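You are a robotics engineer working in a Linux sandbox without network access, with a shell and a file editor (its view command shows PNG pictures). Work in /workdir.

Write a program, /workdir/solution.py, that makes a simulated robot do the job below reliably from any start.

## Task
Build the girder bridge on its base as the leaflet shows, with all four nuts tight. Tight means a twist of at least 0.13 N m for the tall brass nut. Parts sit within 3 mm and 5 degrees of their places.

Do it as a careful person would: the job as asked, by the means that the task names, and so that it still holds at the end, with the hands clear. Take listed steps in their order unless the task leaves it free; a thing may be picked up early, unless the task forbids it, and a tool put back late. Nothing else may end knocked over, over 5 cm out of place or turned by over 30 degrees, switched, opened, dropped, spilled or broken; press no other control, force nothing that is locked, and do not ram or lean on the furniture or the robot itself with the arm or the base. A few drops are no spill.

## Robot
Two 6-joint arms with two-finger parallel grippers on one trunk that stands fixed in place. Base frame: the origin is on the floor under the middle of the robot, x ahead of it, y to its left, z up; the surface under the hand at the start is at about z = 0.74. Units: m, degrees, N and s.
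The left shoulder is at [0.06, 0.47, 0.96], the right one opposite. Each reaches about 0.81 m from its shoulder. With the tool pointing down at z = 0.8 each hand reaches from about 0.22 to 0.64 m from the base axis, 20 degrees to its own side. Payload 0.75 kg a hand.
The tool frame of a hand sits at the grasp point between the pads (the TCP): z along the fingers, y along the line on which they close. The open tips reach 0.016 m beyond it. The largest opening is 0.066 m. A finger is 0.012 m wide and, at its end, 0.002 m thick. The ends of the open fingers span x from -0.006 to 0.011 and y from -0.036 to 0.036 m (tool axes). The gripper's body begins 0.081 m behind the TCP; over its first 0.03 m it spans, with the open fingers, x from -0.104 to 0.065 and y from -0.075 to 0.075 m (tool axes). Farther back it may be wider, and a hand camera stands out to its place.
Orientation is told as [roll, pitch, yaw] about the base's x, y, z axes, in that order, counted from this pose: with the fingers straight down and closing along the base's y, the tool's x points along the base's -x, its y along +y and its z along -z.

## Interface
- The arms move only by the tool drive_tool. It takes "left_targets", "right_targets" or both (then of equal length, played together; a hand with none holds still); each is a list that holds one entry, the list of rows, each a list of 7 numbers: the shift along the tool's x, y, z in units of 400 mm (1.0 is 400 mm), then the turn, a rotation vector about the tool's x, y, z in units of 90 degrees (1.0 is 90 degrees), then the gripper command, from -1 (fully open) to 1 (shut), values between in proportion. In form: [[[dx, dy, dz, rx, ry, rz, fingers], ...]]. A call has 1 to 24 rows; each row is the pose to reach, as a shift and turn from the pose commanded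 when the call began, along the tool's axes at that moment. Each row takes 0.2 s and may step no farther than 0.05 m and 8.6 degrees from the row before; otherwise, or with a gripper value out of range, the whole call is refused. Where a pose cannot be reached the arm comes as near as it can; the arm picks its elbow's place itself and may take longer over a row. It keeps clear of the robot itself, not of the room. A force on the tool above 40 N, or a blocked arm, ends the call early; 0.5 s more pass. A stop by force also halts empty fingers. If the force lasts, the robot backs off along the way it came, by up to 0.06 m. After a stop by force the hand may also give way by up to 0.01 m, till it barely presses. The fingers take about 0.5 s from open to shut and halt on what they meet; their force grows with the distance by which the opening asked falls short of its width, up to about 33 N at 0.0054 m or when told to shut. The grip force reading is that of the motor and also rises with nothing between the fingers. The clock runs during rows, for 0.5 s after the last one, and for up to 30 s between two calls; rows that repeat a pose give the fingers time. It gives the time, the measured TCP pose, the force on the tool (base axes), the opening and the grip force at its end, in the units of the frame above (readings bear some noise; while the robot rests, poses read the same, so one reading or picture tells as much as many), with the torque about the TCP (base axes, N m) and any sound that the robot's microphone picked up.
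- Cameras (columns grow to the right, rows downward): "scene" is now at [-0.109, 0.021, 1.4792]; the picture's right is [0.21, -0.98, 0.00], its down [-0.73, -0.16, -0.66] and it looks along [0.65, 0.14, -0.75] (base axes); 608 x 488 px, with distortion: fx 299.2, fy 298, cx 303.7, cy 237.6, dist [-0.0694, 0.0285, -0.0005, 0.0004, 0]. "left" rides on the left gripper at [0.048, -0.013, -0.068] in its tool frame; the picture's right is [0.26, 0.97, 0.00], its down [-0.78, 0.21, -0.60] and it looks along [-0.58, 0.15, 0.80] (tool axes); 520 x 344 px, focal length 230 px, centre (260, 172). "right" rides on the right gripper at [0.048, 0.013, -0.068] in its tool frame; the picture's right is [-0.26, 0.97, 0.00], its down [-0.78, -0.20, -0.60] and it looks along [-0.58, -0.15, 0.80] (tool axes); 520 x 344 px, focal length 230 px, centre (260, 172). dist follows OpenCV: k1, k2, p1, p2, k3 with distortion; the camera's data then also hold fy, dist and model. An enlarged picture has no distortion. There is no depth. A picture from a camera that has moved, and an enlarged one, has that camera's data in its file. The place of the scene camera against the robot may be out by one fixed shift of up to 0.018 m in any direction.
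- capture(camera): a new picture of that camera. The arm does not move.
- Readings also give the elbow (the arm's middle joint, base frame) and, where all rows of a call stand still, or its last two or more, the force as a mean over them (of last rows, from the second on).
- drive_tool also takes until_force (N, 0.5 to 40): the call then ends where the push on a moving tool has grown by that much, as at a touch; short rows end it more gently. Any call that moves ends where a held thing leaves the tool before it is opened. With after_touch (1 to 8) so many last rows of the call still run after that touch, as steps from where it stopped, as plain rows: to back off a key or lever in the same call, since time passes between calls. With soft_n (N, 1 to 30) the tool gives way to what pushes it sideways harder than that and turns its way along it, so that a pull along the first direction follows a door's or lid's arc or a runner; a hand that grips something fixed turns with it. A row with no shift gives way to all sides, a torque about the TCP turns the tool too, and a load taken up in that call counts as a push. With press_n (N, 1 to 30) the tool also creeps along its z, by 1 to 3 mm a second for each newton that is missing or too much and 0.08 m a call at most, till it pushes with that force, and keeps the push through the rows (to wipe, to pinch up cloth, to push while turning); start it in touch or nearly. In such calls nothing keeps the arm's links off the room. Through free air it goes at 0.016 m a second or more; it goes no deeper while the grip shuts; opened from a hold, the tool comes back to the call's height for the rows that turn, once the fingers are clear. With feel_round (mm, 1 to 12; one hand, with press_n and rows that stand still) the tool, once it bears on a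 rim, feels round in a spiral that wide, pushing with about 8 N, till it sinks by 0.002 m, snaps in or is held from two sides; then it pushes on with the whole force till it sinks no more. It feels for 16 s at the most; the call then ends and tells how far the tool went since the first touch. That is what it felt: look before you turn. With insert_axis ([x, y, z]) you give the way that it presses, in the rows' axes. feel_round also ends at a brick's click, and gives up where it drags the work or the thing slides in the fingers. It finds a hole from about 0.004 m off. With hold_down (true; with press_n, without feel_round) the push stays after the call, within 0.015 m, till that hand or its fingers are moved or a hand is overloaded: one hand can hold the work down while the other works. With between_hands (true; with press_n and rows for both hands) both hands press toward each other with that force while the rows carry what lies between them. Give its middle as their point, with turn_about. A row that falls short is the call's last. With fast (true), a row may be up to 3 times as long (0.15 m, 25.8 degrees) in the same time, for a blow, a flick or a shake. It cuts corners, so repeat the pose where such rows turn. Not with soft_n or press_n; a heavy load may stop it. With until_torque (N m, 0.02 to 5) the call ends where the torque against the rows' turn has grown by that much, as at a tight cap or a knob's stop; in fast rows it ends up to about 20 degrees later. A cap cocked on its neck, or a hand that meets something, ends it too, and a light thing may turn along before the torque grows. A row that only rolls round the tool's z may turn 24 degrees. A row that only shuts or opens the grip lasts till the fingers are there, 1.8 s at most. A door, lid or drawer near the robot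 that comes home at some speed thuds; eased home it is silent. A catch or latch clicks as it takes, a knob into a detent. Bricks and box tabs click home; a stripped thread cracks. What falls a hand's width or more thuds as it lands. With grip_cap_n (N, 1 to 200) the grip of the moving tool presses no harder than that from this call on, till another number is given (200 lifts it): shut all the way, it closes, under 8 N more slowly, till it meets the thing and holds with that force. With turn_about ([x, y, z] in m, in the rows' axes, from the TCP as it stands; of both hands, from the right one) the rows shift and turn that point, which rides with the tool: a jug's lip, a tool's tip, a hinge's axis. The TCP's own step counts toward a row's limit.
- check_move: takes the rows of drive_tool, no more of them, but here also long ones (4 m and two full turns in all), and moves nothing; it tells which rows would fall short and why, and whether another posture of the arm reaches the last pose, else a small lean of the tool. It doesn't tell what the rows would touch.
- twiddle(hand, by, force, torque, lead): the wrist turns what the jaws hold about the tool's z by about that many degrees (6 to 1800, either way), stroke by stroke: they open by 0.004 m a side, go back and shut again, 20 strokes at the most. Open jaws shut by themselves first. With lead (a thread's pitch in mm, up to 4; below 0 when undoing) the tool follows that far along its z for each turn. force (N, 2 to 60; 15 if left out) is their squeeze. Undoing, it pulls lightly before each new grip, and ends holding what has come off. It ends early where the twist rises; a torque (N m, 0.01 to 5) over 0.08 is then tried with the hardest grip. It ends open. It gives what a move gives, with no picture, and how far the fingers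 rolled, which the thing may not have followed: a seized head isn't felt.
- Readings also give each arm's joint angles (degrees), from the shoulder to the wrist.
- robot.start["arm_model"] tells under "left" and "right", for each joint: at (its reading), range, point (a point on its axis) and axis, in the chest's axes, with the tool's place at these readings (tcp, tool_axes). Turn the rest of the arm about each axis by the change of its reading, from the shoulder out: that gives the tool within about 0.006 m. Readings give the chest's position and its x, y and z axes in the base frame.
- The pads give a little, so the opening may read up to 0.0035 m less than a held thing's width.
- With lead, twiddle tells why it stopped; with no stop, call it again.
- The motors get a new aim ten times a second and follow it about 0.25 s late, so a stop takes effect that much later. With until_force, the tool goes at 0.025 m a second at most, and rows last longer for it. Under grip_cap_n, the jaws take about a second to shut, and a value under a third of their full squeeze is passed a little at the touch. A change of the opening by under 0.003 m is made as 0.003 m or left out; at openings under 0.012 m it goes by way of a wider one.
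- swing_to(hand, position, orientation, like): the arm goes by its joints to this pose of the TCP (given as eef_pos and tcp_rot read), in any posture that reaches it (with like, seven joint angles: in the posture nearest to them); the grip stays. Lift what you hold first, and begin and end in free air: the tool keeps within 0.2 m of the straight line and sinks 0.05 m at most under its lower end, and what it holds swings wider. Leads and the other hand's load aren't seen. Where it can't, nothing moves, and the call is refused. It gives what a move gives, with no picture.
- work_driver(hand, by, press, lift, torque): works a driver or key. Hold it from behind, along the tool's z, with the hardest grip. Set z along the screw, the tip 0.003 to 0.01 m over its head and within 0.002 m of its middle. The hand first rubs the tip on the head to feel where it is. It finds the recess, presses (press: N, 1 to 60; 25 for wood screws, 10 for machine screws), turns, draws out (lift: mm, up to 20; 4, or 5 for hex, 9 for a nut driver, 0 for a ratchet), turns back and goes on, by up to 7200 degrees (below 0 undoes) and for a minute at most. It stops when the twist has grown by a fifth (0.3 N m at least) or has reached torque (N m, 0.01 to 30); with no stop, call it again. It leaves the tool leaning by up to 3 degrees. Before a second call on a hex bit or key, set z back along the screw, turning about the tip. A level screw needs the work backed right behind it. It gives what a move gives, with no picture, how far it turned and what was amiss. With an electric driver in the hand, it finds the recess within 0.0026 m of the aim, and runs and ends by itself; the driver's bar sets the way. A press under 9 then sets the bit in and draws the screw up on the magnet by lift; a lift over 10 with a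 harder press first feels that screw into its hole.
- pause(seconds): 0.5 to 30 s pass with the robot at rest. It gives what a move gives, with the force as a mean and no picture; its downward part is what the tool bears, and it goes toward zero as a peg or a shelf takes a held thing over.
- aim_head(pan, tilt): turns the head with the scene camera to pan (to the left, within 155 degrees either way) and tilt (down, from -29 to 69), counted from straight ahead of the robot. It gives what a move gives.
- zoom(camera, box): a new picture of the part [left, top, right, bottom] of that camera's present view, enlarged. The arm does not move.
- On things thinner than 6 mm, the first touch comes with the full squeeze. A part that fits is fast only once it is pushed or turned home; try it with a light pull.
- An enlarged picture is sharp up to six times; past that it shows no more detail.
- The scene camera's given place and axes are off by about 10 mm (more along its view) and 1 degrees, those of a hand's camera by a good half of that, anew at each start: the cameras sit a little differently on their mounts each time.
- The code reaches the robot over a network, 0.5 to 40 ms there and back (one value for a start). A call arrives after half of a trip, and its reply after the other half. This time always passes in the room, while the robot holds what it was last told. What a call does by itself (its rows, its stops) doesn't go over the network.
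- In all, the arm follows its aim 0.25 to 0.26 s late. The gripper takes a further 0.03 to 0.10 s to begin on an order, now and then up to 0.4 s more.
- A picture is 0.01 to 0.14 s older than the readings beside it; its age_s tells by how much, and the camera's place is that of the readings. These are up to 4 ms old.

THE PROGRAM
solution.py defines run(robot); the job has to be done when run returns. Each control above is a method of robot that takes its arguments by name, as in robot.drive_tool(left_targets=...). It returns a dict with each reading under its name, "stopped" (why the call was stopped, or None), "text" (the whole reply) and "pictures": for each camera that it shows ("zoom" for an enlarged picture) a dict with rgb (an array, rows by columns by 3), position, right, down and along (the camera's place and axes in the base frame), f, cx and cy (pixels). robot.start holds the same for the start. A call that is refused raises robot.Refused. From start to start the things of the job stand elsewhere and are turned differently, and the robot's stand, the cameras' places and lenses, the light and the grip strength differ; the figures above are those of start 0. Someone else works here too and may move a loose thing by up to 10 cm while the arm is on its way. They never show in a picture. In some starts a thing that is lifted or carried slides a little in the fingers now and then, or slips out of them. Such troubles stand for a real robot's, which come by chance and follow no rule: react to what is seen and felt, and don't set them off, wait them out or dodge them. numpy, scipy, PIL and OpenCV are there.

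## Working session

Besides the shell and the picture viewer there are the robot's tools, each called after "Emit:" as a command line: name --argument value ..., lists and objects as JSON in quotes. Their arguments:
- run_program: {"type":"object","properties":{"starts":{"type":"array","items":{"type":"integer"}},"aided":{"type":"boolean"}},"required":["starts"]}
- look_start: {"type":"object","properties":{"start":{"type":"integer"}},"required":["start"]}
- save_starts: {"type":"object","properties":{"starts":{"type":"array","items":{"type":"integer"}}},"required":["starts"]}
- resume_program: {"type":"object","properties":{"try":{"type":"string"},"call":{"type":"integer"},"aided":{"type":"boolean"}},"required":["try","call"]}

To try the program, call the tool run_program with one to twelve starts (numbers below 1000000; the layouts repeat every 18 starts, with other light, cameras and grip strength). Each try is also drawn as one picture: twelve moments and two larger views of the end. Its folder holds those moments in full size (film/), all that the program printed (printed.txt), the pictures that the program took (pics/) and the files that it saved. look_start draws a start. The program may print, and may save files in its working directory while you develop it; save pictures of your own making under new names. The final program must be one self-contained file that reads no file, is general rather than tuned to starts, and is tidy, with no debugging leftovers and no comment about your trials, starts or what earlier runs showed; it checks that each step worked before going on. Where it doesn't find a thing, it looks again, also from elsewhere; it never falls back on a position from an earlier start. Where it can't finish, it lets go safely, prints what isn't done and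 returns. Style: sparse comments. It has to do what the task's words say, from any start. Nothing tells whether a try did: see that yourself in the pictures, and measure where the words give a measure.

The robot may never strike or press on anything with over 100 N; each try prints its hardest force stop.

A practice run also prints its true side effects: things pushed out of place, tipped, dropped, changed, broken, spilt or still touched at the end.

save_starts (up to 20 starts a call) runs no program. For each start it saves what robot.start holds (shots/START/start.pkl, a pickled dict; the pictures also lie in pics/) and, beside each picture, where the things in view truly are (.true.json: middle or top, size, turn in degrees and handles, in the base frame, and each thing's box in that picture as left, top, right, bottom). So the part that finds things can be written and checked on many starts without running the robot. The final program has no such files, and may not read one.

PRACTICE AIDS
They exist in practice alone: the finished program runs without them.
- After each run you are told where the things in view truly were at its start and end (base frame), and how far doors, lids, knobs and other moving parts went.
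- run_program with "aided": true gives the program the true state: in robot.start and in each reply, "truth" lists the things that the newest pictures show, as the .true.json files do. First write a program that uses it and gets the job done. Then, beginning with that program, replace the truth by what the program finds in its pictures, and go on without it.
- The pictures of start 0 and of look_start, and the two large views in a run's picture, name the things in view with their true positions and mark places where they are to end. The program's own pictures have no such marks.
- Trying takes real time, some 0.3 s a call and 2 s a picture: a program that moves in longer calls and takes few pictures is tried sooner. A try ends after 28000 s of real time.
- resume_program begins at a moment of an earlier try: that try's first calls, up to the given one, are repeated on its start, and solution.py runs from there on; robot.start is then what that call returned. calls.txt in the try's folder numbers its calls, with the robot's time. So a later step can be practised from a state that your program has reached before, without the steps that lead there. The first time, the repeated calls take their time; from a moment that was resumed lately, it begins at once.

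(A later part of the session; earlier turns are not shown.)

Emit:
run_program --starts '[3,4,7,9,10,12,14,15,16]'

```text
start 3: the program ran to its end; ended at 7 s after 18 calls; force stops 0; side effects: none; picture: runs/012_start3/film.png
truly, at the start (base frame, m): bridge base middle [0.519, -0.295, 0.798], turned -88.0 degrees; cream pier middle [0.312, 0.099, 0.758], turned -18.0 degrees; cream pier middle [0.515, 0.086, 0.758], turned -169.0 degrees; cream pier middle [0.685, 0.135, 0.758], turned 159.0 degrees; cream pier middle [0.536, -0.043, 0.758], turned -101.0 degrees; green cross girder middle [0.565, -0.099, 0.75], turned -173.0 degrees; green cross girder middle [0.604, 0.057, 0.75], turned -3.0 degrees; blue bridge deck middle [0.413, -0.275, 0.746], turned -90.0 degrees; red side truss middle [0.356, -0.275, 0.77], turned -87.0 degrees; red side truss middle [0.318, -0.253, 0.77], turned -91.0 degrees; yellow top tie middle [0.307, -0.062, 0.746], turned -89.0 degrees; yellow top tie middle [0.41, -0.094, 0.746], turned -159.0 degrees; yellow top tie middle [0.395, 0.098, 0.746], turned -13.0 degrees; yellow top tie middle [0.433, -0.002, 0.746], turned -83.0 degrees; tall brass nut middle [0.6, -0.535, 0.745], turned -149.0 degrees; tall brass nut middle [0.633, -0.364, 0.745], turned 18.0 degrees
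truly, at the end (base frame, m): bridge base middle [0.519, -0.295, 0.798], turned -88.0 degrees; cream pier middle [0.312, 0.099, 0.758], turned -18.0 degrees; cream pier middle [0.515, 0.086, 0.758], turned -169.0 degrees; cream pier middle [0.685, 0.135, 0.758], turned 159.0 degrees; cream pier middle [0.536, -0.043, 0.758], turned -101.0 degrees; green cross girder middle [0.565, -0.099, 0.75], turned -173.0 degrees; green cross girder middle [0.604, 0.057, 0.75], turned -3.0 degrees; blue bridge deck middle [0.413, -0.275, 0.746], turned -90.0 degrees; red side truss middle [0.356, -0.275, 0.77], turned -87.0 degrees; red side truss middle [0.318, -0.253, 0.77], turned -91.0 degrees; yellow top tie middle [0.307, -0.062, 0.746], turned -89.0 degrees; yellow top tie middle [0.41, -0.094, 0.746], turned -159.0 degrees; yellow top tie middle [0.395, 0.098, 0.746], turned -13.0 degrees; yellow top tie middle [0.433, -0.002, 0.746], turned -83.0 degrees; tall brass nut middle [0.6, -0.535, 0.745], turned -149.0 degrees; tall brass nut middle [0.633, -0.364, 0.745], turned 18.0 degrees

start 4: the program ran to its end; ended at 7 s after 14 calls; force stops 0; side effects: none; picture: runs/012_start4/film.png
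truly, at the start (base frame, m): bridge base middle [0.526, -0.085, 0.798], turned -88.0 degrees; cream pier middle [0.443, 0.324, 0.758], turned 146.0 degrees; cream pier middle [0.635, 0.165, 0.758], turned 15.0 degrees; cream pier middle [0.596, 0.115, 0.758], turned -149.0 degrees; cream pier middle [0.595, 0.232, 0.758], turned 56.0 degrees; green cross girder middle [0.314, 0.052, 0.75], turned 165.0 degrees; green cross girder middle [0.356, 0.122, 0.75], turned 10.0 degrees; blue bridge deck middle [0.413, -0.048, 0.746], turned -90.0 degrees; red side truss middle [0.342, -0.123, 0.77], turned -86.0 degrees; red side truss middle [0.281, -0.199, 0.77], turned -92.0 degrees; yellow top tie middle [0.31, 0.28, 0.746], turned 25.0 degrees; yellow top tie middle [0.52, 0.163, 0.746], turned 71.0 degrees; yellow top tie middle [0.406, 0.212, 0.746], turned -84.0 degrees; yellow top tie middle [0.457, 0.214, 0.746], turned -104.0 degrees; tall brass nut middle [0.63, -0.168, 0.745], turned -59.0 degrees; tall brass nut middle [0.632, -0.114, 0.745], turned -174.0 degrees
truly, at the end (base frame, m): bridge base middle [0.526, -0.085, 0.798], turned -88.0 degrees; cream pier middle [0.443, 0.324, 0.758], turned 146.0 degrees; cream pier middle [0.635, 0.165, 0.758], turned 15.0 degrees; cream pier middle [0.596, 0.115, 0.758], turned -149.0 degrees; cream pier middle [0.595, 0.232, 0.758], turned 56.0 degrees; green cross girder middle [0.314, 0.052, 0.75], turned 165.0 degrees; green cross girder middle [0.356, 0.122, 0.75], turned 10.0 degrees; blue bridge deck middle [0.413, -0.048, 0.746], turned -90.0 degrees; red side truss middle [0.342, -0.123, 0.77], turned -86.0 degrees; red side truss middle [0.281, -0.199, 0.77], turned -92.0 degrees; yellow top tie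 middle [0.31, 0.28, 0.746], turned 25.0 degrees; yellow top tie middle [0.52, 0.163, 0.746], turned 71.0 degrees; yellow top tie middle [0.406, 0.212, 0.746], turned -84.0 degrees; yellow top tie middle [0.457, 0.214, 0.746], turned -104.0 degrees; screw stand middle [0.398, 0.495, 0.745], turned -90.0 degrees; cross screwdriver middle [0.413, 0.37, 0.755], turned 0.0 degrees

start 7: the program ran to its end; ended at 7 s after 18 calls; force stops 0; side effects: none; picture: runs/012_start7/film.png
truly, at the start (base frame, m): bridge base middle [0.565, -0.08, 0.798], turned -90.0 degrees; cream pier middle [0.664, -0.044, 0.758], turned 57.0 degrees; cream pier middle [0.355, 0.037, 0.758], turned -165.0 degrees; cream pier middle [0.668, 0.219, 0.758], turned -24.0 degrees; cream pier middle [0.598, 0.269, 0.758], turned 62.0 degrees; green cross girder middle [0.569, 0.123, 0.75], turned -127.0 degrees; green cross girder middle [0.706, 0.313, 0.75], turned -91.0 degrees; blue bridge deck middle [0.453, -0.175, 0.746], turned -92.0 degrees; red side truss middle [0.387, -0.148, 0.77], turned -88.0 degrees; red side truss middle [0.334, -0.117, 0.77], turned -85.0 degrees; yellow top tie middle [0.34, 0.151, 0.746], turned 97.0 degrees; yellow top tie middle [0.472, 0.22, 0.746], turned -77.0 degrees; yellow top tie middle [0.387, 0.259, 0.746], turned 158.0 degrees; yellow top tie middle [0.438, 0.025, 0.746], turned 19.0 degrees; tall brass nut middle [0.654, -0.101, 0.745], turned -144.0 degrees; tall brass nut middle [0.594, -0.25, 0.745], turned 69.0 degrees
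truly, at the end (base frame, m): bridge base middle [0.565, -0.08, 0.798], turned -90.0 degrees; cream pier middle [0.664, -0.044, 0.758], turned 57.0 degrees; cream pier middle [0.355, 0.037, 0.758], turned -165.0 degrees; cream pier middle [0.668, 0.219, 0.758], turned -24.0 degrees; cream pier middle [0.598, 0.269, 0.758], turned 62.0 degrees; green cross girder middle [0.569, 0.123, 0.75], turned -127.0 degrees; green cross girder middle [0.706, 0.313, 0.75], turned -91.0 degrees; blue bridge deck middle [0.453, -0.175, 0.746], turned -92.0 degrees; red side truss middle [0.387, -0.148, 0.77], turned -88.0 degrees; red side truss middle [0.334, -0.117, 0.77], turned -85.0 degrees; yellow top tie middle [0.34, 0.151, 0.746], turned 97.0 degrees; yellow top tie middle [0.472, 0.22, 0.746], turned -77.0 degrees; yellow top tie middle [0.387, 0.259, 0.746], turned 158.0 degrees; yellow top tie middle [0.438, 0.025, 0.746], turned 19.0 degrees; tall brass nut middle [0.603, -0.326, 0.745], turned 158.0 degrees; engine frame middle [0.403, 0.635, 0.785], turned -90.0 degrees

start 9: the program ran to its end; ended at 6 s after 14 calls; force stops 0; side effects: none; picture: runs/012_start9/film.png
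truly, at the start (base frame, m): bridge base middle [0.522, -0.067, 0.798], turned -89.0 degrees; cream pier middle [0.393, 0.206, 0.758], turned -170.0 degrees; cream pier middle [0.626, 0.155, 0.758], turned 146.0 degrees; cream pier middle [0.589, 0.1, 0.758], turned -72.0 degrees; cream pier middle [0.684, 0.343, 0.758], turned 100.0 degrees; green cross girder middle [0.473, 0.283, 0.75], turned -93.0 degrees; green cross girder middle [0.457, 0.109, 0.75], turned 9.0 degrees; blue bridge deck middle [0.413, -0.075, 0.746], turned -90.0 degrees; red side truss middle [0.345, -0.137, 0.77], turned -95.0 degrees; red side truss middle [0.277, -0.078, 0.77], turned -90.0 degrees; yellow top tie middle [0.297, 0.198, 0.746], turned -74.0 degrees; yellow top tie middle [0.479, 0.182, 0.746], turned 173.0 degrees; yellow top tie middle [0.336, 0.298, 0.746], turned 161.0 degrees; yellow top tie middle [0.329, 0.088, 0.746], turned -15.0 degrees; tall brass nut middle [0.575, -0.258, 0.745], turned 62.0 degrees; tall brass nut middle [0.634, -0.075, 0.745], turned -35.0 degrees
truly, at the end (base frame, m): bridge base middle [0.522, -0.067, 0.798], turned -89.0 degrees; cream pier middle [0.393, 0.206, 0.758], turned -170.0 degrees; cream pier middle [0.626, 0.155, 0.758], turned 146.0 degrees; cream pier middle [0.589, 0.1, 0.758], turned -72.0 degrees; cream pier middle [0.684, 0.343, 0.758], turned 100.0 degrees; green cross girder middle [0.473, 0.283, 0.75], turned -93.0 degrees; green cross girder middle [0.457, 0.109, 0.75], turned 9.0 degrees; blue bridge deck middle [0.413, -0.075, 0.746], turned -90.0 degrees; red side truss middle [0.345, -0.137, 0.77], turned -95.0 degrees; red side truss middle [0.277, -0.078, 0.77], turned -90.0 degrees; yellow top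 tie middle [0.297, 0.198, 0.746], turned -74.0 degrees; yellow top tie middle [0.479, 0.182, 0.746], turned 173.0 degrees; yellow top tie middle [0.336, 0.298, 0.746], turned 161.0 degrees; yellow top tie middle [0.329, 0.088, 0.746], turned -15.0 degrees; tall brass nut middle [0.575, -0.258, 0.745], turned 62.0 degrees; tall brass nut middle [0.536, -0.326, 0.745], turned 66.0 degrees

start 10: the program ran to its end; ended at 7 s after 18 calls; force stops 0; side effects: none; picture: runs/012_start10/film.png
truly, at the start (base frame, m): bridge base middle [0.564, 0.068, 0.798], turned -90.0 degrees; cream pier middle [0.475, 0.398, 0.758], turned 22.0 degrees; cream pier middle [0.659, 0.269, 0.758], turned -59.0 degrees; cream pier middle [0.607, 0.345, 0.758], turned 18.0 degrees; cream pier middle [0.431, 0.333, 0.758], turned -2.0 degrees; green cross girder middle [0.77, 0.315, 0.75], turned 149.0 degrees; green cross girder middle [0.434, 0.234, 0.75], turned -163.0 degrees; blue bridge deck middle [0.463, 0.025, 0.746], turned -90.0 degrees; red side truss middle [0.388, -0.029, 0.77], turned -91.0 degrees; red side truss middle [0.321, 0.065, 0.77], turned 81.0 degrees; yellow top tie middle [0.356, 0.315, 0.746], turned -90.0 degrees; yellow top tie middle [0.315, 0.303, 0.746], turned -82.0 degrees; yellow top tie middle [0.373, 0.414, 0.746], turned -16.0 degrees; yellow top tie middle [0.534, 0.311, 0.746], turned -77.0 degrees; tall brass nut middle [0.67, 0.131, 0.745], turned -53.0 degrees; tall brass nut middle [0.643, -0.098, 0.745], turned -61.0 degrees
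truly, at the end (base frame, m): bridge base middle [0.564, 0.068, 0.798], turned -90.0 degrees; cream pier middle [0.475, 0.398, 0.758], turned 22.0 degrees; cream pier middle [0.659, 0.269, 0.758], turned -59.0 degrees; cream pier middle [0.607, 0.345, 0.758], turned 18.0 degrees; cream pier middle [0.431, 0.333, 0.758], turned -2.0 degrees; green cross girder middle [0.77, 0.315, 0.75], turned 149.0 degrees; green cross girder middle [0.434, 0.234, 0.75], turned -163.0 degrees; blue bridge deck middle [0.463, 0.025, 0.746], turned -90.0 degrees; red side truss middle [0.388, -0.029, 0.77], turned -91.0 degrees; red side truss middle [0.321, 0.065, 0.77], turned 81.0 degrees; yellow top tie middle [0.356, 0.315, 0.746], turned -90.0 degrees; yellow top tie middle [0.315, 0.303, 0.746], turned -82.0 degrees; yellow top tie middle [0.373, 0.414, 0.746], turned -16.0 degrees; yellow top tie middle [0.534, 0.311, 0.746], turned -77.0 degrees; tall brass nut middle [0.67, 0.131, 0.745], turned -53.0 degrees; tall brass nut middle [0.585, -0.221, 0.745], turned 164.0 degrees

start 12: the program ran to its end; ended at 7 s after 14 calls; force stops 0; side effects: none; picture: runs/012_start12/film.png
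truly, at the start (base frame, m): bridge base middle [0.546, -0.087, 0.798], turned -90.0 degrees; cream pier middle [0.303, 0.201, 0.758], turned -104.0 degrees; cream pier middle [0.543, 0.189, 0.758], turned 81.0 degrees; cream pier middle [0.316, 0.291, 0.758], turned 4.0 degrees; cream pier middle [0.442, 0.205, 0.758], turned 151.0 degrees; green cross girder middle [0.587, 0.112, 0.75], turned 2.0 degrees; green cross girder middle [0.443, 0.12, 0.75], turned 179.0 degrees; blue bridge deck middle [0.423, -0.048, 0.746], turned -87.0 degrees; red side truss middle [0.359, -0.116, 0.77], turned -94.0 degrees; red side truss middle [0.306, -0.069, 0.77], turned -88.0 degrees; yellow top tie middle [0.342, 0.106, 0.746], turned -76.0 degrees; yellow top tie middle [0.358, 0.248, 0.746], turned -96.0 degrees; yellow top tie middle [0.726, 0.238, 0.746], turned 104.0 degrees; yellow top tie middle [0.534, 0.293, 0.746], turned 51.0 degrees; tall brass nut middle [0.564, -0.359, 0.745], turned -116.0 degrees; tall brass nut middle [0.531, -0.266, 0.745], turned 59.0 degrees
truly, at the end (base frame, m): bridge base middle [0.546, -0.087, 0.798], turned -90.0 degrees; cream pier middle [0.303, 0.201, 0.758], turned -104.0 degrees; cream pier middle [0.543, 0.189, 0.758], turned 81.0 degrees; cream pier middle [0.316, 0.291, 0.758], turned 4.0 degrees; cream pier middle [0.442, 0.205, 0.758], turned 151.0 degrees; green cross girder middle [0.587, 0.112, 0.75], turned 2.0 degrees; green cross girder middle [0.443, 0.12, 0.75], turned 179.0 degrees; blue bridge deck middle [0.423, -0.048, 0.746], turned -87.0 degrees; red side truss middle [0.359, -0.116, 0.77], turned -94.0 degrees; red side truss middle [0.306, -0.069, 0.77], turned -88.0 degrees; yellow top tie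 middle [0.342, 0.106, 0.746], turned -76.0 degrees; yellow top tie middle [0.358, 0.248, 0.746], turned -96.0 degrees; yellow top tie middle [0.726, 0.238, 0.746], turned 104.0 degrees; yellow top tie middle [0.534, 0.293, 0.746], turned 51.0 degrees; tall brass nut middle [0.564, -0.359, 0.745], turned -116.0 degrees; tall brass nut middle [0.531, -0.266, 0.745], turned 59.0 degrees

start 14: the program ran to its end; ended at 7 s after 18 calls; force stops 0; side effects: none; picture: runs/012_start14/film.png
truly, at the start (base frame, m): bridge base middle [0.574, 0.043, 0.798], turned -86.0 degrees; cream pier middle [0.631, 0.267, 0.758], turned 139.0 degrees; cream pier middle [0.556, 0.341, 0.758], turned -86.0 degrees; cream pier middle [0.573, 0.445, 0.758], turned -178.0 degrees; cream pier middle [0.743, 0.307, 0.758], turned -160.0 degrees; green cross girder middle [0.505, 0.241, 0.75], turned 17.0 degrees; green cross girder middle [0.349, 0.195, 0.75], turned 170.0 degrees; blue bridge deck middle [0.435, 0.029, 0.746], turned -80.0 degrees; red side truss middle [0.342, 0.013, 0.77], turned -90.0 degrees; red side truss middle [0.303, -0.014, 0.77], turned 93.0 degrees; yellow top tie middle [0.29, 0.302, 0.746], turned -100.0 degrees; yellow top tie middle [0.495, 0.411, 0.746], turned -175.0 degrees; yellow top tie middle [0.426, 0.315, 0.746], turned -19.0 degrees; yellow top tie middle [0.315, 0.411, 0.746], turned -18.0 degrees; tall brass nut middle [0.577, -0.208, 0.745], turned 133.0 degrees; tall brass nut middle [0.513, -0.259, 0.745], turned 130.0 degrees
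truly, at the end (base frame, m): bridge base middle [0.574, 0.043, 0.798], turned -86.0 degrees; cream pier middle [0.631, 0.267, 0.758], turned 139.0 degrees; cream pier middle [0.556, 0.341, 0.758], turned -86.0 degrees; cream pier middle [0.573, 0.445, 0.758], turned -178.0 degrees; cream pier middle [0.743, 0.307, 0.758], turned -160.0 degrees; green cross girder middle [0.505, 0.241, 0.75], turned 17.0 degrees; green cross girder middle [0.349, 0.195, 0.75], turned 170.0 degrees; blue bridge deck middle [0.435, 0.029, 0.746], turned -80.0 degrees; red side truss middle [0.342, 0.013, 0.77], turned -90.0 degrees; red side truss middle [0.303, -0.014, 0.77], turned 93.0 degrees; yellow top tie middle [0.29, 0.302, 0.746], turned -100.0 degrees; yellow top tie middle [0.495, 0.411, 0.746], turned -175.0 degrees; yellow top tie middle [0.426, 0.315, 0.746], turned -19.0 degrees; yellow top tie middle [0.315, 0.411, 0.746], turned -18.0 degrees; tall brass nut middle [0.495, -0.14, 0.745], turned 105.0 degrees; cross screwdriver middle [0.413, 0.47, 0.755], turned 0.0 degrees

start 15: the program ran to its end; ended at 6 s after 14 calls; force stops 0; side effects: none; picture: runs/012_start15/film.png
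truly, at the start (base frame, m): bridge base middle [0.529, -0.224, 0.798], turned -89.0 degrees; cream pier middle [0.414, 0.199, 0.758], turned -15.0 degrees; cream pier middle [0.466, 0.17, 0.758], turned -47.0 degrees; cream pier middle [0.355, 0.184, 0.758], turned -110.0 degrees; cream pier middle [0.59, 0.247, 0.758], turned 101.0 degrees; green cross girder middle [0.603, -0.003, 0.75], turned 32.0 degrees; green cross girder middle [0.436, 0.004, 0.75], turned 163.0 degrees; blue bridge deck middle [0.422, -0.191, 0.746], turned -89.0 degrees; red side truss middle [0.357, -0.198, 0.77], turned -90.0 degrees; red side truss middle [0.296, -0.247, 0.77], turned -100.0 degrees; yellow top tie middle [0.285, -0.038, 0.746], turned 105.0 degrees; yellow top tie middle [0.543, 0.139, 0.746], turned -136.0 degrees; yellow top tie middle [0.427, 0.101, 0.746], turned -20.0 degrees; yellow top tie middle [0.653, 0.168, 0.746], turned 148.0 degrees; tall brass nut middle [0.63, -0.301, 0.745], turned -71.0 degrees; tall brass nut middle [0.661, -0.177, 0.745], turned -67.0 degrees
truly, at the end (base frame, m): bridge base middle [0.529, -0.224, 0.798], turned -89.0 degrees; cream pier middle [0.414, 0.199, 0.758], turned -15.0 degrees; cream pier middle [0.466, 0.17, 0.758], turned -47.0 degrees; cream pier middle [0.355, 0.184, 0.758], turned -110.0 degrees; cream pier middle [0.59, 0.247, 0.758], turned 101.0 degrees; green cross girder middle [0.603, -0.003, 0.75], turned 32.0 degrees; green cross girder middle [0.436, 0.004, 0.75], turned 163.0 degrees; blue bridge deck middle [0.422, -0.191, 0.746], turned -89.0 degrees; red side truss middle [0.357, -0.198, 0.77], turned -90.0 degrees; red side truss middle [0.296, -0.247, 0.77], turned -100.0 degrees; yellow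 top tie middle [0.285, -0.038, 0.746], turned 105.0 degrees; yellow top tie middle [0.543, 0.139, 0.746], turned -136.0 degrees; yellow top tie middle [0.427, 0.101, 0.746], turned -20.0 degrees; yellow top tie middle [0.653, 0.168, 0.746], turned 148.0 degrees; tall brass nut middle [0.563, -0.461, 0.745], turned 131.0 degrees; tall brass nut middle [0.67, -0.377, 0.745], turned -134.0 degrees

start 16: the program ran to its end; ended at 7 s after 14 calls; force stops 0; side effects: none; picture: runs/012_start16/film.png
truly, at the start (base frame, m): bridge base middle [0.578, 0.025, 0.798], turned -90.0 degrees; cream pier middle [0.545, 0.403, 0.758], turned -104.0 degrees; cream pier middle [0.472, 0.42, 0.758], turned -112.0 degrees; cream pier middle [0.68, 0.337, 0.758], turned 21.0 degrees; cream pier middle [0.339, 0.164, 0.758], turned 21.0 degrees; green cross girder middle [0.602, 0.247, 0.75], turned -42.0 degrees; green cross girder middle [0.764, 0.313, 0.75], turned -126.0 degrees; blue bridge deck middle [0.459, 0.105, 0.746], turned -96.0 degrees; red side truss middle [0.393, 0.017, 0.77], turned -92.0 degrees; red side truss middle [0.344, -0.002, 0.77], turned -85.0 degrees; yellow top tie middle [0.347, 0.248, 0.746], turned 81.0 degrees; yellow top tie middle [0.414, 0.323, 0.746], turned -104.0 degrees; yellow top tie middle [0.501, 0.358, 0.746], turned 4.0 degrees; yellow top tie middle [0.526, 0.236, 0.746], turned -87.0 degrees; tall brass nut middle [0.635, -0.172, 0.745], turned -145.0 degrees; tall brass nut middle [0.679, -0.261, 0.745], turned -5.0 degrees
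truly, at the end (base frame, m): bridge base middle [0.578, 0.025, 0.798], turned -90.0 degrees; cream pier middle [0.545, 0.403, 0.758], turned -104.0 degrees; cream pier middle [0.472, 0.42, 0.758], turned -112.0 degrees; cream pier middle [0.68, 0.337, 0.758], turned 21.0 degrees; cream pier middle [0.339, 0.164, 0.758], turned 21.0 degrees; green cross girder middle [0.602, 0.247, 0.75], turned -42.0 degrees; green cross girder middle [0.764, 0.313, 0.75], turned -126.0 degrees; blue bridge deck middle [0.459, 0.105, 0.746], turned -96.0 degrees; red side truss middle [0.393, 0.017, 0.77], turned -92.0 degrees; red side truss middle [0.344, -0.002, 0.77], turned -85.0 degrees; yellow top tie middle [0.347, 0.248, 0.746], turned 81.0 degrees; yellow top tie middle [0.414, 0.323, 0.746], turned -104.0 degrees; yellow top tie middle [0.501, 0.358, 0.746], turned 4.0 degrees; yellow top tie middle [0.526, 0.236, 0.746], turned -87.0 degrees; tall brass nut middle [0.679, -0.261, 0.745], turned -5.0 degrees; cross screwdriver middle [0.463, 0.47, 0.755], turned 0.0 degrees
```

```bash
cd /workdir && ls -la && cat kin.py
```

```text
total 53364
drwxr-xr-x  8 agent agent     4096 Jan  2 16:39 .
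drwxr-xr-x 22 root  root      4096 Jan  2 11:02 ..
drwxr-xr-x  2 agent agent     4096 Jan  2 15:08 __pycache__
-rw-r--r--  1 agent agent   201868 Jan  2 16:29 cal.pkl
-rw-r--r--  1 agent agent     2207 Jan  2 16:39 calx.pkl
-rw-r--r--  1 agent agent     1973 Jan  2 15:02 dev0.py
-rw-r--r--  1 agent agent     2617 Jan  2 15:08 dev1.py
-rw-r--r--  1 agent agent 54281302 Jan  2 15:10 geo.pkl
-rw-r--r--  1 agent agent     3075 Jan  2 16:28 geo.py
-rw-r--r--  1 agent agent     6711 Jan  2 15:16 geofit.pkl
-rw-r--r--  1 agent agent     6706 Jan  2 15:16 geofit2.pkl
-rw-r--r--  1 agent agent     2377 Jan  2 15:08 kin.py
-rw-r--r--  1 agent agent     1267 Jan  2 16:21 lay.py
-rw-r--r--  1 agent agent      792 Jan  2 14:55 mont.py
drwxr-xr-x  2 agent agent     4096 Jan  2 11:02 pics
drwxr-xr-x 29 agent agent     4096 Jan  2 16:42 runs
drwxr-xr-x 20 agent agent     4096 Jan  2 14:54 shots
-rw-r--r--  1 agent agent     1356 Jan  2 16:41 solution.py
drwxr-xr-x  3 agent agent     4096 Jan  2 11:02 start0
-rw-r--r--  1 agent agent     2125 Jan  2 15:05 t1.py
-rw-r--r--  1 agent agent      760 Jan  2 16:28 t10.py
-rw-r--r--  1 agent agent     1833 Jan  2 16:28 t11.py
-rw-r--r--  1 agent agent     2544 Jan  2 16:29 t12.py
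-rw-r--r--  1 agent agent      950 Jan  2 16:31 t13.py
-rw-r--r--  1 agent agent     2067 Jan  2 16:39 t14.py
-rw-r--r--  1 agent agent      795 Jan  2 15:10 t2.py
-rw-r--r--  1 agent agent     1879 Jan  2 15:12 t3.py
-rw-r--r--  1 agent agent     2050 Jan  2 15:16 t4.py
-rw-r--r--  1 agent agent     2333 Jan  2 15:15 t5.py
-rw-r--r--  1 agent agent     2164 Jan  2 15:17 t6.py
-rw-r--r--  1 agent agent      551 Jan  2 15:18 t7.py
-rw-r--r--  1 agent agent      228 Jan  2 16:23 t8.py
-rw-r--r--  1 agent agent     1307 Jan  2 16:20 t9.py
drwxr-xr-x  2 agent agent     4096 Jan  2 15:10 v
-rw-r--r--  1 agent agent    12256 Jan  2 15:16 vis.py
import numpy as np
from scipy.spatial.transform import Rotation as Rot

DEG = np.pi / 180
DOWN = np.diag([-1.0, 1.0, -1.0])
UPPER, FORE, TOOL = np.hypot(0.06, 0.3), 0.3, 0.1998
KINK = np.arctan2(0.06, 0.3)
LOW = np.array([-175, -104, 12, -175, 0, -175]) * DEG
HIGH = np.array([175, 70, 178, 175, 126, 175]) * DEG
FLANGE = np.array([[0.0, 0, 1], [0, 1, 0], [-1, 0, 0]])


def spin(axis, angle):
    c, s = np.cos(angle), np.sin(angle)
    i, j = (axis + 1) % 3, (axis + 2) % 3
    R = np.zeros(np.shape(angle) + (3, 3))
    R[..., axis, axis] = 1
    R[..., i, i] = R[..., j, j] = c
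    R[..., j, i], R[..., i, j] = s, -s
    return R


def pose(R=np.eye(3), p=(0, 0, 0)):
    R, p = np.asarray(R, float), np.asarray(p, float)
    T = np.zeros(np.broadcast_shapes(R.shape[:-2], p.shape[:-1]) + (4, 4))
    T[..., :3, :3], T[..., :3, 3], T[..., 3, 3] = R, p, 1
    return T


def inv(T):
    Rt = np.swapaxes(T[..., :3, :3], -1, -2)
    return pose(Rt, -(Rt @ T[..., :3, 3:])[..., 0])


def apply(T, P):
    return P @ np.swapaxes(T[..., :3, :3], -1, -2) + T[..., None, :3, 3] if np.ndim(P) > 1 else T[..., :3, :3] @ P + T[..., :3, 3]


def rpy(a):
    return Rot.from_euler('xyz', a, degrees=True).as_matrix() @ DOWN


def forward(q, sg):
    q = np.asarray(q)
    R = spin(2, -sg * q[..., 0]) @ spin(1, q[..., 1])
    p = np.array([0.06, 0.47 * sg, 0.96]) + R @ [0.06, 0, 0.3]
    R = R @ spin(1, q[..., 2] - np.pi / 2)
    p = p + FORE * R[..., 0]
    R = R @ spin(0, -sg * q[..., 3]) @ spin(1, q[..., 4]) @ spin(0, -sg * q[..., 5]) @ FLANGE
    return pose(R, p + TOOL * R[..., 2])


def inverse(T, sg):
    w = T[..., :3, 3] - TOOL * T[..., :3, 2] - [0.06, 0.47 * sg, 0.96]
    r = np.hypot(w[..., 0], w[..., 1])
    d = np.hypot(r, w[..., 2])
    with np.errstate(invalid='ignore'):
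        a = np.arccos((UPPER ** 2 + d * d - FORE ** 2) / (2 * UPPER * d))
        g = np.arccos((UPPER ** 2 + FORE ** 2 - d * d) / (2 * UPPER * FORE))
    az = np.arctan2(w[..., 1], w[..., 0])
    q2 = np.pi / 2 - np.arctan2(w[..., 2], r) - a - KINK
    q3 = np.pi + KINK - g
    M = np.swapaxes(spin(2, az) @ spin(1, q2 + q3 - np.pi / 2), -1, -2) @ T[..., :3, :3] @ FLANGE.T
    q5 = np.arccos(np.clip(M[..., 0, 0], -1, 1))
    q4 = np.arctan2(M[..., 1, 0], -M[..., 2, 0])
    q6 = np.arctan2(M[..., 0, 1], M[..., 0, 2])
    return np.stack([-sg * az, q2, q3, -sg * q4, q5, -sg * q6], -1)
```

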